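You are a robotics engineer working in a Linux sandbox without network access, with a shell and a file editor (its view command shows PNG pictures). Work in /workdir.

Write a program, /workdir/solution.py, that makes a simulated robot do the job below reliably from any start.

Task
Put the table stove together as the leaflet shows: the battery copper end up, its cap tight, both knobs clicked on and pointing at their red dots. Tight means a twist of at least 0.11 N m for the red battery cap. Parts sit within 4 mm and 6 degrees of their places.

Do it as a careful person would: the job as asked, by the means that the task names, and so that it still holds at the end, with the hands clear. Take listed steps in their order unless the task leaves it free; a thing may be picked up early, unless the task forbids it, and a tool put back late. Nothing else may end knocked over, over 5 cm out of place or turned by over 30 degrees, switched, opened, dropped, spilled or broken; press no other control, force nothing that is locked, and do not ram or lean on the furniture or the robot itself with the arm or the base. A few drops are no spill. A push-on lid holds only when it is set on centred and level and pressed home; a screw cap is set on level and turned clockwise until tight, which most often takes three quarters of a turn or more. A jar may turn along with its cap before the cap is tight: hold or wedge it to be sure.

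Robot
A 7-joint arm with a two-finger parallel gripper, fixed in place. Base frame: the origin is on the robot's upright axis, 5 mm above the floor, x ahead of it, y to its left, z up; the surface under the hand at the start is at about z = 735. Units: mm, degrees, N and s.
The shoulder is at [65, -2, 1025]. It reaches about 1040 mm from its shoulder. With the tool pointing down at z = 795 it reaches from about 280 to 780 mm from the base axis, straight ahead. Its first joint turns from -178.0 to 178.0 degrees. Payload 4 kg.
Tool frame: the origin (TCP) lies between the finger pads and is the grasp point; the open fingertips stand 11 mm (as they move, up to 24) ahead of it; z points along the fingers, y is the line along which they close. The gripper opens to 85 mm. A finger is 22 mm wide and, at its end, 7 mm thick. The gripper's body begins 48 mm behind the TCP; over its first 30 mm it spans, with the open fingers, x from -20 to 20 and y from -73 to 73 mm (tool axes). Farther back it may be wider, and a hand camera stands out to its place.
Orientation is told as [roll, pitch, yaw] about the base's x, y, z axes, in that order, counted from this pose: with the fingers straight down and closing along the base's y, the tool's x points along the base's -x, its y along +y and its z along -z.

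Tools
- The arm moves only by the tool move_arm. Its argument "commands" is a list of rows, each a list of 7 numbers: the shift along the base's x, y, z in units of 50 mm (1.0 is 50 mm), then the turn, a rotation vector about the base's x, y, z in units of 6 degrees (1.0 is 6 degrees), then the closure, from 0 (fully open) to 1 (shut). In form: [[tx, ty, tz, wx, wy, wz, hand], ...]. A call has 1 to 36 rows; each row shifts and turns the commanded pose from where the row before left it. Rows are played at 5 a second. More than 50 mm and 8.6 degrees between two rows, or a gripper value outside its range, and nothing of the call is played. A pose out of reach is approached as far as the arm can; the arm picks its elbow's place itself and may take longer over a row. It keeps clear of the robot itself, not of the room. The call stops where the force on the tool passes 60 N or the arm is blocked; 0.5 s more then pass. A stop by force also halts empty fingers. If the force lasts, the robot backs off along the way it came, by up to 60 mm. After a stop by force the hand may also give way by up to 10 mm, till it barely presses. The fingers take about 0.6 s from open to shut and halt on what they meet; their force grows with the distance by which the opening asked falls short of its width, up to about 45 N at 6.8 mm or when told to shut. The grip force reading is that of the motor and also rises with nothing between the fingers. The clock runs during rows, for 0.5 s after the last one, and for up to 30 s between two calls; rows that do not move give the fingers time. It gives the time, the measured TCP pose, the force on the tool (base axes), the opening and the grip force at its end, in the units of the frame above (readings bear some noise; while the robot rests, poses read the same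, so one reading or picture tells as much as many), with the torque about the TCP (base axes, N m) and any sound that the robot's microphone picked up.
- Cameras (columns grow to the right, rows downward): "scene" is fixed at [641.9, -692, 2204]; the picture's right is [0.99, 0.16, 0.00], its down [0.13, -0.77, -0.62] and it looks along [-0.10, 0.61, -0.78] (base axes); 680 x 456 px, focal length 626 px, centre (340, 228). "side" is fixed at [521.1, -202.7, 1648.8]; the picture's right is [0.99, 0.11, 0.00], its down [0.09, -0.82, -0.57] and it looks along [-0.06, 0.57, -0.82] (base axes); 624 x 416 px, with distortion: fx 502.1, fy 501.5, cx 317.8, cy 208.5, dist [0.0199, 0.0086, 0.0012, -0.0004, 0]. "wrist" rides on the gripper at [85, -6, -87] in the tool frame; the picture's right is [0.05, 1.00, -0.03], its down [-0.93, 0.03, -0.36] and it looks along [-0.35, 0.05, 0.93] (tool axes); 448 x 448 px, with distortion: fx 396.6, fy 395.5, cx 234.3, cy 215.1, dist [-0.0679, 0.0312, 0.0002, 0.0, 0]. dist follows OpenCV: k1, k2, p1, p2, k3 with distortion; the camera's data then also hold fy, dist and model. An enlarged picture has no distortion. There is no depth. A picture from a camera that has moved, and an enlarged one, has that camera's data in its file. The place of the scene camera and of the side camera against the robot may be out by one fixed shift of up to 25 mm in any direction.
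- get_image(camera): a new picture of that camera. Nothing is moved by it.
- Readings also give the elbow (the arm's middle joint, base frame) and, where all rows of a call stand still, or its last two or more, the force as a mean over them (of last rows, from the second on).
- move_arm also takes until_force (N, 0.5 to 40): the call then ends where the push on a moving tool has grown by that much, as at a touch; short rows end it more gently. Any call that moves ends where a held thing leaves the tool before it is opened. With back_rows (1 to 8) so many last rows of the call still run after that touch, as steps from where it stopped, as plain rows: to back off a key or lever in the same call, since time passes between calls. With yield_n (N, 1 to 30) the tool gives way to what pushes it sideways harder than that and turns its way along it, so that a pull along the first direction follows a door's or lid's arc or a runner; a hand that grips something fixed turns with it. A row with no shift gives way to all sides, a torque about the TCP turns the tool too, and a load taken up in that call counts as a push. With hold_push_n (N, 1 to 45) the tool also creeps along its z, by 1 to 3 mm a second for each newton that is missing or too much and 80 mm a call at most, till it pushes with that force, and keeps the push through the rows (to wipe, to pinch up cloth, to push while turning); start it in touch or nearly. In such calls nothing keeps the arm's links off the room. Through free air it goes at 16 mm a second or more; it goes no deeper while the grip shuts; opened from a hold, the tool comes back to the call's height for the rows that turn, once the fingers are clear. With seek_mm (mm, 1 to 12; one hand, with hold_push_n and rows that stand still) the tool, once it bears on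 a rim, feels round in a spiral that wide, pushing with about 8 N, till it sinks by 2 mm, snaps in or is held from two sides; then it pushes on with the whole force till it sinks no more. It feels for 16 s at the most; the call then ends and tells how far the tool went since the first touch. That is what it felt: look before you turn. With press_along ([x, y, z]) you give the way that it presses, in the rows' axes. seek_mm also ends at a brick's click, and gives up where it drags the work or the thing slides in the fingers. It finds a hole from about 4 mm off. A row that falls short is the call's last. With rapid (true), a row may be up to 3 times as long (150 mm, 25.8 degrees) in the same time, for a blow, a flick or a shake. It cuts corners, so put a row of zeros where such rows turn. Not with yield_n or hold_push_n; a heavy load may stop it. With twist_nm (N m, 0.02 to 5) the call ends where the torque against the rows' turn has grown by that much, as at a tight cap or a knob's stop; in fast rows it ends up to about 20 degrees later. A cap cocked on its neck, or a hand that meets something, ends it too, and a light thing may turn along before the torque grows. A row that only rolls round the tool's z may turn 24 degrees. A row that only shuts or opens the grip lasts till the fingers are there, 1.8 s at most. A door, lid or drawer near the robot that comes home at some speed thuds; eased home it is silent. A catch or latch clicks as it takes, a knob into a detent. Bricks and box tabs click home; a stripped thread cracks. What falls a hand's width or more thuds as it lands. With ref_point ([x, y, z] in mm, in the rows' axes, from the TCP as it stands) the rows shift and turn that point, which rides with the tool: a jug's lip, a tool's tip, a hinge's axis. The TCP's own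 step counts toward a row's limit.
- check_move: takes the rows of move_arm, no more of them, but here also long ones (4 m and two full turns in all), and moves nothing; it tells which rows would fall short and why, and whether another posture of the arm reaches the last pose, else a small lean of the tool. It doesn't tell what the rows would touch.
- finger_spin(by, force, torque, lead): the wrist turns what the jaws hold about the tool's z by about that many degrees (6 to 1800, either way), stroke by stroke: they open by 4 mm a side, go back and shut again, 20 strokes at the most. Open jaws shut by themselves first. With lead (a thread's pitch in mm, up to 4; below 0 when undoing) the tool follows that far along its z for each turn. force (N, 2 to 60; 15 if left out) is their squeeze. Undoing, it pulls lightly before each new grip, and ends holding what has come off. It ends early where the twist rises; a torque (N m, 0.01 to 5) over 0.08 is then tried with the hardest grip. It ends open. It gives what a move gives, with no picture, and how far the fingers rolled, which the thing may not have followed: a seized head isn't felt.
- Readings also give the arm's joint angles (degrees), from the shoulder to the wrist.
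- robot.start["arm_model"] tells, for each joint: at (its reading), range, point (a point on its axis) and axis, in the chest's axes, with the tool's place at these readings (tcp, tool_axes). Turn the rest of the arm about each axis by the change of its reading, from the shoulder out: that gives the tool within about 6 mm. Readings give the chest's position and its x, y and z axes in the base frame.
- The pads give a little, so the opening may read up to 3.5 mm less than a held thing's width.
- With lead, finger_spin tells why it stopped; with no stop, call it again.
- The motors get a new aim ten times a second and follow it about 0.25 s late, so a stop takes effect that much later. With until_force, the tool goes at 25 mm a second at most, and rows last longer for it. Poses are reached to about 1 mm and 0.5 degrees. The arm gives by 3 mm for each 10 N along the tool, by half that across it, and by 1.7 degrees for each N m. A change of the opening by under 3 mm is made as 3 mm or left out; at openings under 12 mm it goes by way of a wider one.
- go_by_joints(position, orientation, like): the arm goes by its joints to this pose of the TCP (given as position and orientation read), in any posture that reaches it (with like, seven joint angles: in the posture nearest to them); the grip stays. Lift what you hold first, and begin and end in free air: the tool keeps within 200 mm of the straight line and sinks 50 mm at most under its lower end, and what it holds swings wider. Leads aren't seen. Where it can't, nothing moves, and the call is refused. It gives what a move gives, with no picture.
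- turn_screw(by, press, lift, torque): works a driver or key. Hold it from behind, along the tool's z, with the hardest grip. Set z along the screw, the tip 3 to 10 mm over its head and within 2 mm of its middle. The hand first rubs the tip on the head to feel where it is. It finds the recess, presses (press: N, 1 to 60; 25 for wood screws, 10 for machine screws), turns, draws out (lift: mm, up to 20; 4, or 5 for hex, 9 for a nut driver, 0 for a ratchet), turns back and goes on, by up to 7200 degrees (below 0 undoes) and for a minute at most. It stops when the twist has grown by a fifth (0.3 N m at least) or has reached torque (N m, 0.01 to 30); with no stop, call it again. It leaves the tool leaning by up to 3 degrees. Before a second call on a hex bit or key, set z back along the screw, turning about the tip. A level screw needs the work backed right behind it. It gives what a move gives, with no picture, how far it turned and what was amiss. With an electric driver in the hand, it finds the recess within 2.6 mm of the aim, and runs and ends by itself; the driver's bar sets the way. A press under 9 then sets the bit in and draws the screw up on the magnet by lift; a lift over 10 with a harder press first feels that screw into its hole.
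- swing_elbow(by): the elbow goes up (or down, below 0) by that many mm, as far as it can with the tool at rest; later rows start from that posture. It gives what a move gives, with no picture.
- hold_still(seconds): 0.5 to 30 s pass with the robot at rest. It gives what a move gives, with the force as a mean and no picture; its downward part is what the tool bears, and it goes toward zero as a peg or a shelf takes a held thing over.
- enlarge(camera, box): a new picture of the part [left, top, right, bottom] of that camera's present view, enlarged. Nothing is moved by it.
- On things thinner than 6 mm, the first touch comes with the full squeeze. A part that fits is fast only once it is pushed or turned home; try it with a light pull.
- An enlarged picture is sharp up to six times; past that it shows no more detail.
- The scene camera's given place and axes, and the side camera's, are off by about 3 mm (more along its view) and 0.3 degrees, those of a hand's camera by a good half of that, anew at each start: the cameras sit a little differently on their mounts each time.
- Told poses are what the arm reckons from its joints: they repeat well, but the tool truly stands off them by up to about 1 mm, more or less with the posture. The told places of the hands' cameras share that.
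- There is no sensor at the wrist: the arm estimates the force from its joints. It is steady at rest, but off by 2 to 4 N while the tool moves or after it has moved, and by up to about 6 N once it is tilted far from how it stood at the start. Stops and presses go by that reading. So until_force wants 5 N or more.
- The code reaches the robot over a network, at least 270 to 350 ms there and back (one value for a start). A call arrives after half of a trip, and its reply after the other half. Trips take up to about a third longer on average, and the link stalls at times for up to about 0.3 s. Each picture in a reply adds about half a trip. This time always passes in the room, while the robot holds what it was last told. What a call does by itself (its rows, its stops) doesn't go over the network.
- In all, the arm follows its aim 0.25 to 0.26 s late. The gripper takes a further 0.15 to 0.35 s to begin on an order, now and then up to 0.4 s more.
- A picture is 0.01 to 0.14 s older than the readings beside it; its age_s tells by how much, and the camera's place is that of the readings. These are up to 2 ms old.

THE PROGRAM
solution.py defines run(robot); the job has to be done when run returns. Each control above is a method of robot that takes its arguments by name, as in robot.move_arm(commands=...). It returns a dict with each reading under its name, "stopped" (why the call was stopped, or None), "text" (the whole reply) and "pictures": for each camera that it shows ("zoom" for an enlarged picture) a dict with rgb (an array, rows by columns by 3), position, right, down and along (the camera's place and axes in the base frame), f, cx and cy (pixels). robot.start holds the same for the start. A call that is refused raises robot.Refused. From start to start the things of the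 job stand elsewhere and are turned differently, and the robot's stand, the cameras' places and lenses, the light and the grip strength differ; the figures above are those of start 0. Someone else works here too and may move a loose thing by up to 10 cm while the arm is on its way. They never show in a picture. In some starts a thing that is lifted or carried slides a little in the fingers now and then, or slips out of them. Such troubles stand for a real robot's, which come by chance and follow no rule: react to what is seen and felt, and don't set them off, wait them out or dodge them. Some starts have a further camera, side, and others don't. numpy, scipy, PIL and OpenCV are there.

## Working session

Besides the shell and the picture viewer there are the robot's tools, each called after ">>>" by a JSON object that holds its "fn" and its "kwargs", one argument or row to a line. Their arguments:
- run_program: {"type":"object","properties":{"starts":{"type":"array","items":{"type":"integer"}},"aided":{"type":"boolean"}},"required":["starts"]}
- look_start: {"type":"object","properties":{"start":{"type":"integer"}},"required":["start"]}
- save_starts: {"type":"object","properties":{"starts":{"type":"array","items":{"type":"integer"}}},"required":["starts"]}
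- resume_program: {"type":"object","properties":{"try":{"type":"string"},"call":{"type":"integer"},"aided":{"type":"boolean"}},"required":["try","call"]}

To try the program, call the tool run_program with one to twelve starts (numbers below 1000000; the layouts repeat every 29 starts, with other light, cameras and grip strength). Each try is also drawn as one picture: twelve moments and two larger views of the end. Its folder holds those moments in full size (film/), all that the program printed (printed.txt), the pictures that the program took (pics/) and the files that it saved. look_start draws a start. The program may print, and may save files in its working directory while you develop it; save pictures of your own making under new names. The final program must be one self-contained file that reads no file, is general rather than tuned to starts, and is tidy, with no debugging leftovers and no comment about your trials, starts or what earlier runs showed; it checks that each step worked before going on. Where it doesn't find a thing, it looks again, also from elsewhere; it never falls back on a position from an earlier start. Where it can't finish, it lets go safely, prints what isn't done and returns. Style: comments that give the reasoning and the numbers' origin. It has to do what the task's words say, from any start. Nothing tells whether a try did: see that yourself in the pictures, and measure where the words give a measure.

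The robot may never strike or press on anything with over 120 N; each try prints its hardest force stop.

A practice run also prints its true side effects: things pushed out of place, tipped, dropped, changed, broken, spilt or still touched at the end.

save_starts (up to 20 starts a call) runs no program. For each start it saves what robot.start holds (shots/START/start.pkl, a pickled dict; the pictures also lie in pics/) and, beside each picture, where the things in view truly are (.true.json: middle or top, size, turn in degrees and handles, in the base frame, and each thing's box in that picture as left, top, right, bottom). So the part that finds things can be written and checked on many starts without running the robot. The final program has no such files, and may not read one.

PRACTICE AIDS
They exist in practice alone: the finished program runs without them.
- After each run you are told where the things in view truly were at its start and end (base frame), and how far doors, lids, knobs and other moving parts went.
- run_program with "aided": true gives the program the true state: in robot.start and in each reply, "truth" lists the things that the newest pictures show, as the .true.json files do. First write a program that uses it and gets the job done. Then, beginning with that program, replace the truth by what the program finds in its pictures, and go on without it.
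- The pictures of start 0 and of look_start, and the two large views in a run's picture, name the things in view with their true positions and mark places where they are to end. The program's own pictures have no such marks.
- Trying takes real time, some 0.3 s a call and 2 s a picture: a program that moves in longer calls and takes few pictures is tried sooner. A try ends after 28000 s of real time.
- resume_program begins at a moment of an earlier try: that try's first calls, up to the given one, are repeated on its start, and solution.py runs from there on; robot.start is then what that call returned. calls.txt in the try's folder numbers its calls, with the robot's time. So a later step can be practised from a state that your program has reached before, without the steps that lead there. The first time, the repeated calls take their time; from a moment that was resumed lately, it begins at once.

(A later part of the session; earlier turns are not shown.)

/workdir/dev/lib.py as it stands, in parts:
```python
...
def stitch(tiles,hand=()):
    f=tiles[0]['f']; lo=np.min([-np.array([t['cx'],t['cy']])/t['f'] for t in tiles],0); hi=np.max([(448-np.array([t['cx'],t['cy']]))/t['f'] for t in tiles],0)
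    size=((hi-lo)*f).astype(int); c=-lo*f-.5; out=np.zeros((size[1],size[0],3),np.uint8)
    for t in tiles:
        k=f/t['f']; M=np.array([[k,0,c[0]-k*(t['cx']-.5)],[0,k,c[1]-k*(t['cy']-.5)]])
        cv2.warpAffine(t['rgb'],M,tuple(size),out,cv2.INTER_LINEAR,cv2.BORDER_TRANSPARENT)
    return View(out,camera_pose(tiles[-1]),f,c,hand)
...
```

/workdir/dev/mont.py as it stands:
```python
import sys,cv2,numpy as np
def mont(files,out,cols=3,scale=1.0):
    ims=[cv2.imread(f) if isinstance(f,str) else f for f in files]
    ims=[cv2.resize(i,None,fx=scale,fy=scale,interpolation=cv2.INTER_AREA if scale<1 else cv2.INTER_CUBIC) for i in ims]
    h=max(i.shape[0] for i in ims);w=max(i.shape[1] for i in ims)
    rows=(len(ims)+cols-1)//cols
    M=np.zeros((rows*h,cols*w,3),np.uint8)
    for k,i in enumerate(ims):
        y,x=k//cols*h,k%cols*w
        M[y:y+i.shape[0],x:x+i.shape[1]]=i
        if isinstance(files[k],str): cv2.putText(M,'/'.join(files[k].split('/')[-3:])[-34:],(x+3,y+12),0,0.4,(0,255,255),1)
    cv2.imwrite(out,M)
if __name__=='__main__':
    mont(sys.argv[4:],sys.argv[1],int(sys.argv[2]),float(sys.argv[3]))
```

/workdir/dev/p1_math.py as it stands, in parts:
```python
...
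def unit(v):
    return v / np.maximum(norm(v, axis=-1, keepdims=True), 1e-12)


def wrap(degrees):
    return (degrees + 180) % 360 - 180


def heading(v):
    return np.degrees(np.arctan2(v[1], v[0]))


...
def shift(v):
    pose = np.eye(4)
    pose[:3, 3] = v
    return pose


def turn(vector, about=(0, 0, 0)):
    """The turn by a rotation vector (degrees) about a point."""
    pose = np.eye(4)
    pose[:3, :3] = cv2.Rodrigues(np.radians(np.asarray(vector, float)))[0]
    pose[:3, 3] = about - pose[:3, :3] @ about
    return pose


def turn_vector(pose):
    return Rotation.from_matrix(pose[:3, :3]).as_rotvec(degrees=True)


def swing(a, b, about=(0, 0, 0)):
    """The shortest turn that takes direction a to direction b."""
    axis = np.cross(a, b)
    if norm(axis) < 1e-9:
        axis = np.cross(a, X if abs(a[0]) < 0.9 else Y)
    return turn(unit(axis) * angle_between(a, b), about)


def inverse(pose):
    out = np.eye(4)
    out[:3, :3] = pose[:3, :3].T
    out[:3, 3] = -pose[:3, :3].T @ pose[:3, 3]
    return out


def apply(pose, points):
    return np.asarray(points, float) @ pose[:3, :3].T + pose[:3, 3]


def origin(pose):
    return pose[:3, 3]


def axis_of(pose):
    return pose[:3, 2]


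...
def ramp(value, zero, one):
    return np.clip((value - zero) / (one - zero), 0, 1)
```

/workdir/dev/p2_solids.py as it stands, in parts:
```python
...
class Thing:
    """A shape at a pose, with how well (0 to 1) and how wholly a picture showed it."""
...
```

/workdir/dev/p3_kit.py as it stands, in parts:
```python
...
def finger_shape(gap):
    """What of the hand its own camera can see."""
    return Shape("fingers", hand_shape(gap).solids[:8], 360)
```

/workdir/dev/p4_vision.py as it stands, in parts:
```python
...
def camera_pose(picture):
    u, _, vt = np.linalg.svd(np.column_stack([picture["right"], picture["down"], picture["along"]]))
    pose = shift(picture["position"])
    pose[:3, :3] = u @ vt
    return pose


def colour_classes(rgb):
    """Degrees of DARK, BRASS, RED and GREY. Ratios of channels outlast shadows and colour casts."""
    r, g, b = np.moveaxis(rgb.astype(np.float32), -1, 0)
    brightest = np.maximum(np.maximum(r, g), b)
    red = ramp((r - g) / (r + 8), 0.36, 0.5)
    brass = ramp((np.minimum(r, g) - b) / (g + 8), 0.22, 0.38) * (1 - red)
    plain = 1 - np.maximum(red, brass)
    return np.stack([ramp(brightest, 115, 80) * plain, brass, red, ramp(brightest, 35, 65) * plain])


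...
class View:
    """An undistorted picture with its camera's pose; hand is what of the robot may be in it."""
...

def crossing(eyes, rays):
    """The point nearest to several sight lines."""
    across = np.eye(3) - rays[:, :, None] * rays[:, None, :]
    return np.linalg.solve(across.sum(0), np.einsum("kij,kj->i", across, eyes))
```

View /workdir/start0/pics/000_side.png

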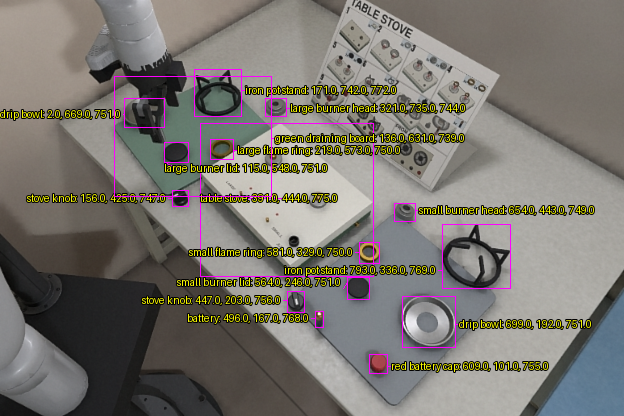

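```bash
cd /workdir && ls runs/006_start0 runs/006_start0/film shots/0 shots/0/pics; python3 -c "
import json,pickle
d=json.load(open('shots/0/pics/'+[f for f in __import__('os').listdir('shots/0/pics') if 'scene' in f and 'true' in f][0]))
for t in (d if isinstance(d,list) else d.get('things',d)): print(t)
s=pickle.load(open('shots/0/start.pkl','rb'))
print(s['arm_model']); print(list(s)); print(s['text'])
"
```

```text
runs/006_start0:
calls.txt
film
film.png
log.pkl
pics
printed.txt
solution.py

runs/006_start0/film:
00_0s.png
01_11s.png
02_16s.png
03_30s.png
04_47s.png
05_53s.png
06_64s.png
07_70s.png
08_83s.png
09_97s.png
10_103s.png
11_111s.png

shots/0:
pics
start.pkl

shots/0/pics:
000_scene.json
000_scene.png
000_scene.true.json
000_side.json
000_side.png
000_side.true.json
000_wrist.json
000_wrist.png
000_wrist.true.json
{'name': 'table stove', 'centre': [391.0, 444.0, 775.0], 'size': [306.0, 226.0, 80.0], 'yaw': -42.0, 'tilt': 0, 'foot_top_z': [735.0, 815.0], 'box': [253, 171, 377, 281]}
{'name': 'drip bowl', 'centre': [2.0, 669.0, 751.0], 'size': [99.0, 99.0, 14.0], 'yaw': -124.0, 'tilt': 0, 'foot_top_z': [744.0, 759.0], 'box': [194, 146, 223, 170]}
{'name': 'large burner head', 'centre': [321.0, 735.0, 744.0], 'size': [54.0, 54.0, 18.0], 'yaw': -135.0, 'tilt': 0, 'foot_top_z': [735.0, 753.0], 'box': [302, 151, 318, 165]}
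{'name': 'large flame ring', 'centre': [219.0, 573.0, 750.0], 'size': [54.0, 54.0, 11.0], 'yaw': -161.0, 'tilt': 0, 'foot_top_z': [744.0, 756.0], 'box': [259, 181, 277, 196]}
{'name': 'large burner lid', 'centre': [115.0, 548.0, 751.0], 'size': [55.0, 55.0, 14.0], 'yaw': -47.0, 'tilt': 0, 'foot_top_z': [744.0, 758.0], 'box': [224, 183, 242, 197]}
{'name': 'iron pot stand', 'centre': [171.0, 742.0, 772.0], 'size': [119.0, 119.0, 55.0], 'yaw': 111.0, 'tilt': 0, 'foot_top_z': [744.0, 800.0], 'box': [248, 128, 284, 163]}
{'name': 'drip bowl', 'centre': [699.0, 192.0, 751.0], 'size': [99.0, 99.0, 14.0], 'yaw': -109.0, 'tilt': 0, 'foot_top_z': [744.0, 759.0], 'box': [391, 298, 428, 331]}
{'name': 'small burner head', 'centre': [654.0, 443.0, 749.0], 'size': [42.0, 42.0, 18.0], 'yaw': 157.0, 'tilt': 16, 'foot_top_z': [733.0, 765.0], 'box': [395, 234, 410, 247]}
{'name': 'small flame ring', 'centre': [581.0, 329.0, 750.0], 'size': [42.0, 42.0, 11.0], 'yaw': 68.0, 'tilt': 0, 'foot_top_z': [744.0, 756.0], 'box': [365, 260, 380, 275]}
{'name': 'small burner lid', 'centre': [564.0, 246.0, 751.0], 'size': [44.0, 44.0, 14.0], 'yaw': -76.0, 'tilt': 0, 'foot_top_z': [744.0, 758.0], 'box': [355, 283, 371, 298]}
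{'name': 'iron pot stand', 'centre': [793.0, 336.0, 769.0], 'size': [119.0, 119.0, 55.0], 'yaw': -44.0, 'tilt': 7, 'foot_top_z': [734.0, 804.0], 'box': [426, 250, 472, 295]}
{'name': 'battery', 'centre': [496.0, 167.0, 768.0], 'size': [13.0, 13.0, 48.0], 'yaw': -118.0, 'tilt': 0, 'foot_top_z': [744.0, 792.0], 'box': [330, 302, 336, 315]}
{'name': 'stove knob', 'centre': [156.0, 425.0, 747.0], 'size': [33.0, 33.0, 24.0], 'yaw': 130.0, 'tilt': 0, 'foot_top_z': [735.0, 759.0], 'box': [230, 218, 242, 230]}
{'name': 'stove knob', 'centre': [447.0, 203.0, 756.0], 'size': [33.0, 33.0, 24.0], 'yaw': -161.0, 'tilt': 0, 'foot_top_z': [744.0, 769.0], 'box': [312, 290, 324, 305]}
{'name': 'red battery cap', 'centre': [609.0, 101.0, 755.0], 'size': [30.0, 30.0, 21.0], 'yaw': 139.0, 'tilt': 0, 'foot_top_z': [744.0, 765.0], 'box': [366, 333, 378, 346]}
{'name': 'green draining board', 'centre': [136.0, 631.0, 739.0], 'size': [274.0, 305.0, 10.0], 'yaw': -45.0, 'tilt': 0, 'foot_top_z': [735.0, 744.0], 'box': [186, 132, 306, 222]}
{'at': [72.48, 20.0, -0.07, 90.52, 0.02, 69.49, 107.46], 'range': [[-175.0, 175.0], [-126.0, 126.0], [-175.0, 175.0], [2.0, 145.0], [-175.0, 175.0], [-117.0, 117.0], [-175.0, 175.0]], 'point': [[60.0, 0.0, -128.4], [65.1, -1.6, 0.0], [92.9, 65.1, 197.7], [108.5, 135.6, 395.4], [160.9, 323.8, 322.3], [190.4, 418.5, 285.1], [190.2, 418.5, 117.7]], 'axis': [[0.0, 0.0, 1.0], [-0.9536, 0.301, 0.0], [-0.103, -0.3262, -0.9397], [-0.954, 0.2999, 0.0004], [-0.2807, -0.8934, 0.3507], [-0.954, 0.2998, 0.0001], [0.0002, 0.0003, 1.0]], 'slides': [False, False, False, False, False, False, False], 'tcp': [190.2, 418.4, -24.4], 'tool_axes': [[-1.0, -0.0002, 0.0002], [-0.0002, 1.0, -0.0003], [-0.0002, -0.0003, -1.0]]}
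['stopped', 'text', 'time_s', 'position', 'orientation', 'force', 'torque', 'finger_gap', 'gripper_force', 'joint angles', 'elbow', 'chest position', 'chest axes', 'pictures', 'arm_model']
time_s: 0.0
position: [190.0, 418.6, 1000.2]
orientation: [0.0, 0.0, 0.0]
force: [0.0, 0.0, 0.0]
torque: [0.0, 0.0, 0.0]
finger_gap: 85.1
gripper_force: 0.0
joint angles: [72.5, 20.0, -0.1, 90.5, 0.0, 69.5, 107.5]
elbow: [108.2, 136.0, 1420.0]
chest position: [-0.1, -0.0, 1024.9]
chest axes: [[1.0, 0.0004, 0.0], [-0.0004, 1.0, 0.0], [0.0, 0.0, 1.0]]
```

```bash
cd /workdir/dev && df -h /workdir | tail -1; du -sh ../runs; ls ../runs/006_start0/pics | head -8; cat ../runs/006_start0/pics/002_zoom.json 2>/dev/null | head -c 600; echo; head -12 ../runs/006_start0/calls.txt | cut -c1-200; python3 - <<'E'
from lib import *
L=pickle.load(open('/workdir/runs/005_start29/log.pkl','rb'))
for l in L[:4]: print(l['p'],l['tiles'][0]['position'],l['tiles'][0]['along'],l['tiles'][0]['down'],l.get('q'))
for s in range(29):
    d=json.load(open(f'/workdir/shots/{s}/pics/000_scene.true.json'))
    T=d if isinstance(d,list) else d.get('things',d)
    st=T[0];k=st['size'][0]/306;P=shift(st['centre'])@turn(Z*st['yaw'])
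    r=lambda x,y: round(norm(apply(P,[x*k,y*k,0])[:2]-[60,0]))
    S=pickle.load(open(f'/workdir/shots/{s}/start.pkl','rb'))
    print(s,'well',r(WELL_X,WELL_Y),'knobs',r(-44,-81),r(44,-81),'burn',r(-74,28),r(74,28),'yaw-az',round(wrap(st['yaw']+90-heading(np.array(st['centre'])-[60,0,0]))),S['position'],S['orientation'])
E
```

```text
/dev/vda        252G  1.8G   80G   3% /
259M	../runs
000_scene.json
000_scene.png
000_side.json
000_side.png
000_wrist.json
000_wrist.png
002_wrist.json
002_wrist.png

1 1.9 s move_arm
2 2.3 s get_image
3 2.9 s enlarge
4 3.5 s get_image
5 4.1 s enlarge
6 5.9 s move_arm
7 6.3 s get_image
8 6.9 s enlarge
9 11.1 s move_arm
10 11.5 s get_image
11 12.1 s enlarge
12 12.7 s get_image
[ -21.4  563.9 1169.3] [ -28.6  607.8 1273.6] [-0.05 -0.08 -1.  ] [ 0.04 -1.    0.08] [ 82.5  23.6 -27.4  59.9  13.4  79.   -8. ]
[ 270.3  529.4 1170.4] [ 286.6  570.4 1274.6] [-0.08 -0.04 -1.  ] [-0.47 -0.88  0.07] [ 57.6  22.3 -17.8  60.3   8.   78.3  -5.2]
[ 506.   354.4 1169.5] [ 540.6  383.  1274. ] [-0.09 -0.   -1.  ] [-0.84 -0.54  0.08] [34.1 21.5 -7.4 60.7  3.7 77.9 -1.9]
[ 625.4   81.5 1170.4] [ 669.7   88.3 1274.5] [-0.08  0.05 -1.  ] [-1.   -0.04  0.08] [ 9.8 21.7  3.3 59.9 -1.9 78.8  1.5]
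0 well 482 knobs 480 470 burn 593 580 yaw-az -5 [190.0, 418.6, 1000.2] [0.0, 0.0, 0.0]
1 well 465 knobs 461 451 burn 577 565 yaw-az -5 [464.1, 58.9, 1058.3] [0.0, 0.0, 0.0]
2 well 483 knobs 504 482 burn 620 589 yaw-az -12 [372.0, 268.9, 1104.4] [0.1, 0.0, 0.1]
3 well 375 knobs 392 371 burn 504 476 yaw-az -12 [79.1, 442.2, 1085.4] [0.2, 0.0, -0.2]
4 well 359 knobs 358 346 burn 469 453 yaw-az -7 [462.7, -129.8, 1014.6] [0.0, 0.0, -0.1]
5 well 509 knobs 481 486 burn 595 602 yaw-az 3 [459.5, 24.8, 1065.0] [0.0, -0.1, 0.0]
6 well 722 knobs 554 645 burn 527 679 yaw-az 86 [500.7, -210.7, 1042.7] [0.0, 0.0, 0.0]
7 well 512 knobs 670 585 burn 702 559 yaw-az -86 [459.4, 30.2, 1111.4] [0.0, 0.0, -0.2]
8 well 591 knobs 422 513 burn 398 550 yaw-az 83 [417.3, 192.8, 1093.8] [-0.1, 0.0, 0.0]
9 well 487 knobs 466 466 burn 581 581 yaw-az 0 [290.8, 239.1, 1122.7] [0.1, -0.1, 0.0]
10 well 675 knobs 690 681 burn 590 572 yaw-az -173 [422.5, 181.6, 1033.3] [0.0, 0.0, 0.1]
11 well 641 knobs 643 640 burn 539 535 yaw-az -178 [429.8, 143.5, 1084.6] [0.0, 0.0, 0.0]
12 well 475 knobs 428 443 burn 539 559 yaw-az 8 [366.0, 278.1, 1040.7] [0.0, 0.0, 0.0]
13 well 401 knobs 566 476 burn 612 466 yaw-az -78 [256.9, 274.3, 1119.2] [-0.1, 0.1, 0.0]
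14 well 475 knobs 444 449 burn 557 565 yaw-az 3 [542.8, 35.9, 1005.4] [0.2, -0.1, 0.0]
15 well 387 knobs 547 461 burn 555 404 yaw-az -100 [75.4, 412.1, 1036.7] [0.0, 0.0, 0.0]
16 well 725 knobs 556 648 burn 530 683 yaw-az 85 [212.9, 425.5, 1067.3] [0.0, 0.0, 0.0]
17 well 364 knobs 520 436 burn 537 392 yaw-az -94 [246.0, 388.5, 1066.7] [0.0, 0.0, -0.1]
18 well 496 knobs 467 472 burn 577 585 yaw-az 3 [155.4, 342.3, 1106.4] [0.0, 0.0, 0.1]
19 well 408 knobs 419 401 burn 534 510 yaw-az -10 [93.1, 464.5, 1023.6] [0.0, 0.1, 0.0]
20 well 475 knobs 474 464 burn 586 572 yaw-az -6 [-25.2, 375.8, 1111.0] [0.1, 0.0, 0.0]
21 well 467 knobs 462 453 burn 577 565 yaw-az -5 [128.6, 353.5, 1115.6] [0.0, 0.0, 0.0]
22 well 515 knobs 671 587 burn 692 549 yaw-az -92 [452.4, 170.7, 1070.3] [0.0, 0.0, 0.0]
23 well 676 knobs 508 599 burn 480 632 yaw-az 86 [49.7, 373.2, 1084.1] [0.0, 0.0, 0.0]
24 well 433 knobs 406 409 burn 522 525 yaw-az 1 [459.1, 291.2, 1050.2] [0.0, -0.1, -0.1]
25 well 619 knobs 460 546 burn 427 573 yaw-az 88 [434.7, -63.5, 1094.4] [0.0, 0.0, 0.0]
26 well 534 knobs 504 511 burn 613 622 yaw-az 4 [487.2, 175.3, 1033.5] [0.0, 0.0, 0.1]
27 well 511 knobs 456 476 burn 558 586 yaw-az 12 [214.6, 406.4, 1090.8] [0.0, 0.0, 0.0]
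28 well 738 knobs 573 662 burn 549 698 yaw-az 85 [236.0, 394.5, 1069.5] [0.0, 0.0, 0.0]
```

```bash
cd /workdir/dev && cat > p5_arm.py <<'E'
# ---------------------------------------------------------------- the arm

DOWN = np.diag([-1.0, 1, -1, 1])    # the tool's axes at orientation [0, 0, 0]
ROW_MM, ROW_DEGREES = 45.0, 8.0     # just inside what move_arm allows for a row
TOUCH = 7.0                         # N; the force reading wanders by up to 4 N in motion


class Trouble(Exception):
    """Something went wrong that a fresh look and another attempt may mend."""


class Arm:
    """Moves the tool by poses, and takes pictures with the wrist camera."""

    def __init__(self, robot):
        self.robot = robot
        self.read(robot.start)
        self.opening = FULL_GAP
        model, wrist = robot.start["arm_model"], robot.start["pictures"]["wrist"]
        joints = np.array([*model["point"], model["tcp"]])
        self.shoulder = robot.start["chest position"] + joints[0] * [1, 1, 0]
        self.upper_arm, self.forearm, self.hand_length = norm(np.diff(joints[1::2], axis=0), axis=1)
        self.span = self.upper_arm + self.forearm - 6   # keeps the elbow bent by 15 degrees
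        self.mount = inverse(self.pose) @ camera_pose(wrist)
        self.f, self.centre = wrist["f"], np.array([wrist["cx"], wrist["cy"]])
        self.frame = len(wrist["rgb"])

    def read(self, reply):
        self.pose = shift(reply["position"])
        self.pose[:3, :3] = Rotation.from_euler("xyz", reply["orientation"], degrees=True).as_matrix()
        self.pose = self.pose @ DOWN
        self.gap, self.joints = reply["finger_gap"], reply["joint angles"]

    def call(self, control, **arguments):
        try:
            reply = getattr(self.robot, control)(**arguments)
        except self.robot.Refused as refusal:
            raise Trouble(f"{control} was refused ({refusal})") from None
        if "position" in reply:
            self.read(reply)
        return reply

    def posture(self, pose):
        """With the elbow up: the wrist as seen from the shoulder, and the last two joints' angles."""
        wrist = origin(pose) - self.hand_length * axis_of(pose) - self.shoulder
        length = min(norm(wrist), self.span)
        ahead = unit(wrist)
        cosine = min((self.forearm ** 2 + length ** 2 - self.upper_arm ** 2) / (2 * self.forearm * length), 1)
        forearm = cosine * ahead - np.sqrt(max(1 - cosine ** 2, 0)) * unit(Z - ahead[2] * ahead)
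        x, y, z = forearm @ pose[:3, :3]
        return wrist, heading((z, np.hypot(x, y))), heading((x, y))

    def strain(self, pose):
        """0 for an easy pose, about 1 near a limit of the arm, infinite beyond it."""
        wrist, bend, roll = self.posture(pose)
        # The joints end at 117 and 175 degrees; a straight wrist is singular; the pedestal is in the way within 230 mm.
        margins = np.array([(self.span - norm(wrist)) / 12, (norm(wrist[:2]) - 230) / 60,
                            (113 - bend) / 10, (bend - 12) / 15, (168 - abs(roll)) / 20])
        return np.inf if margins.min() < 0 else float((ramp(margins, 1, 0) ** 2).sum())

    def drawn_in(self, pose):
        """The pose, shifted towards the shoulder as far as the arm's length demands."""
        wrist = self.posture(pose)[0]
        excess = norm(wrist[:2]) - np.sqrt(self.span ** 2 - wrist[2] ** 2)
        return shift(-max(excess, 0) * unit(wrist * [1, 1, 0])) @ pose

    def way(self, start, goal, step=ROW_MM):
        """Poses a row apart on the straight way. The hand rolls round the side that the last joint allows."""
        offset = origin(goal) - origin(start)
        lean = turn_vector(swing(axis_of(start), axis_of(goal)))

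        def poses(roll):
            count = int(max(norm(offset) / step, np.hypot(norm(lean), roll) / ROW_DEGREES)) + 1
            return [shift(s * offset) @ turn(s * lean, origin(start)) @ start @ turn(s * roll * Z)
                    for s in np.linspace(0, 1, count + 1)]

        short = turn_vector(inverse(turn(lean) @ start) @ goal)[2]
        last_joint = np.unwrap([self.posture(pose)[2] for pose in poses(short)], period=360)
        return poses(short + 360 * round(last_joint[-1] / 360))[1:]

    def move(self, *goals, step=ROW_MM, pause=1, **options):
        """Through the goals in straight legs, then some still rows to settle. Ends at any stop."""
        path = [self.pose]
        for goal in goals:
            path += self.way(path[-1], goal, step)
        path += path[-1:] * pause
        rows = [[*(origin(b) - origin(a)) / 50, *turn_vector(b @ inverse(a)) / 6, 1 - self.opening / FULL_GAP]
                for a, b in itertools.pairwise(path)]
        for first in range(0, len(rows), 36):
            reply = self.call("move_arm", commands=np.array(rows[first:first + 36]).tolist(), **options)
            if reply["stopped"]:
                break
        return reply

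    def go(self, *goals, **options):
        """A move through free air, which nothing should stop."""
        stopped = self.move(*goals, **options)["stopped"]
        if stopped or norm(origin(self.pose) - origin(goals[-1])) > 15:
            raise Trouble(f"the arm fell short of its goal ({stopped or 'out of reach'})")

    def travel(self, goal, outline, ceiling):
        """Up, across and down, with the outline (tool frame) above the ceiling on the way across."""
        across = [self.drawn_in(shift(Z * max(0, ceiling - apply(pose, outline)[:, 2].min())) @ pose)
                  for pose in (self.pose, *self.way(self.pose, goal, ROW_MM - 5))]
        self.go(*across, goal)
        # Left alone the elbow drifts sideways, which posture() doesn't reckon with.
        if abs(self.joints[2]) > 12:
            self.call("swing_elbow", by=300)

    def set_opening(self, opening):
        self.opening = float(np.clip(opening, 0, FULL_GAP))
        return self.move()

    def picture(self, corner, side):
        box = [int(v) for v in (*corner, *np.add(corner, side))]
        return self.call("enlarge", camera="wrist", box=box)["pictures"]["zoom"]

    def view(self, picture):
        fingers = Thing(finger_shape(round(self.gap)), self.pose)
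        centre = np.array([picture["cx"], picture["cy"]]) - 0.5     # told from the corner of the first pixel
        return View(picture["rgb"], camera_pose(picture), picture["f"], centre, [fingers])

    def look(self, points, margin):
        """The view from here, enlarged so that it just holds the points with a margin in mm."""
        local = apply(inverse(self.pose @ self.mount), points)
        pixels = local[:, :2] / local[:, 2:] * self.f + self.centre
        low, high = np.clip([pixels.min(0), pixels.max(0)], 0, self.frame)
        side = int(np.clip((high - low).max() + 2 * margin * self.f / local[:, 2].mean(), self.frame / 6, self.frame))
        return self.view(self.picture(np.clip((low + high - side) // 2, 0, self.frame - side), side))

    def panorama(self):
        """The whole view from here at twice the sharpness, joined from four quarters."""
        side = self.frame // 2 + 8
        corners = itertools.product((0, self.frame - side), repeat=2)
        return self.view(joined([self.picture(corner, side) for corner in corners]))

    def aimed(self, point, distance, attitude):
        """The tool pose with that attitude whose camera looks at the point from that far."""
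        camera = attitude @ self.mount
        return shift(point - distance * axis_of(camera) - origin(camera)) @ attitude


E
python3 - <<'E'
import re
s=open('p4_vision.py').read()
s=s[:s.index('def crossing')]
s=s.replace('''def colour_classes(rgb):''','''def joined(tiles):
    """One picture from overlapping enlargements that were taken from the same pose."""
    f = tiles[0]["f"]
    lefts = np.array([(-tile["cx"] / tile["f"], -tile["cy"] / tile["f"]) for tile in tiles]) * f
    corners = lefts - lefts.min(0)
    size = (corners.max(0) + len(tiles[0]["rgb"])).astype(int)
    rgb = np.zeros((size[1], size[0], 3), np.uint8)
    for tile, corner in zip(tiles, corners):
        zoom = f / tile["f"]
        placing = np.c_[zoom * np.eye(2), corner + (zoom - 1) / 2]
        cv2.warpAffine(tile["rgb"], placing, tuple(size), rgb, cv2.INTER_LINEAR, cv2.BORDER_TRANSPARENT)
    return {**tiles[-1], "rgb": rgb, "f": f, "cx": -lefts[:, 0].min(), "cy": -lefts[:, 1].min()}


def colour_classes(rgb):''')
open('p4_vision.py','w').write(s)
E
python3 --version; python3 - <<'E'
from lib import *
class R: pass
r=R(); r.start=pickle.load(open('/workdir/shots/0/start.pkl','rb'))
a=Arm(r); print(a.shoulder,a.upper_arm,a.forearm,a.hand_length,a.posture(a.pose),a.joints)
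L=pickle.load(open('/workdir/runs/005_start29/log.pkl','rb'))
for l in L[:4]:
    P=shift(l['p']);P[:3,:3]=l['R'];P=P@DOWN; print(a.posture(P),l['q'])
j=joined(L[1]['tiles']); v=stitch(L[1]['tiles']); print(j['rgb'].shape,v.rgb.shape,j['cx'],j['cy'],v.centre,[t['f'] for t in L[1]['tiles']])
t=time.time(); w=a.way(a.pose,P); print(len(w),time.time()-t,[round(a.posture(p)[2]) for p in w])
E
```

```text
Python 3.13.15
[  59.9    0.  1024.9] 420.77138685989564 314.49341805513194 309.50008077543373 (array([130.1, 418.6, 284.8]), np.float64(69.41302183196038), np.float64(107.2651348059095)) [72.5, 20.0, -0.1, 90.5, 0.0, 69.5, 107.5]
(array([-65.38, 459.76, 435.42]), np.float64(78.03525243101406), np.float64(0.33204458541558735)) [ 82.5  23.6 -27.4  59.9  13.4  79.   -8. ]
(array([172.89, 429.84, 436.14]), np.float64(77.89165822068269), np.float64(-0.0844539435536062)) [ 57.6  22.3 -17.8  60.3   8.   78.3  -5.2]
(array([362.19, 289.02, 435.25]), np.float64(77.72343006084502), np.float64(0.14910140688993853)) [34.1 21.5 -7.4 60.7  3.7 77.9 -1.9]
(array([462.45,  65.19, 436.88]), np.float64(78.72462506831451), np.float64(0.4191246897385628)) [ 9.8 21.7  3.3 59.9 -1.9 78.8  1.5]
(864, 865, 3) (863, 866, 3) 443.5 443.5299143010177 [443.   443.03] [748.2, 746.8, 750.0, 749.8]
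22 0.0026526451110839844 [102, 96, 91, 86, 81, 76, 72, 67, 63, 58, 54, 49, 45, 40, 36, 31, 26, 21, 16, 11, 6, 0]
```

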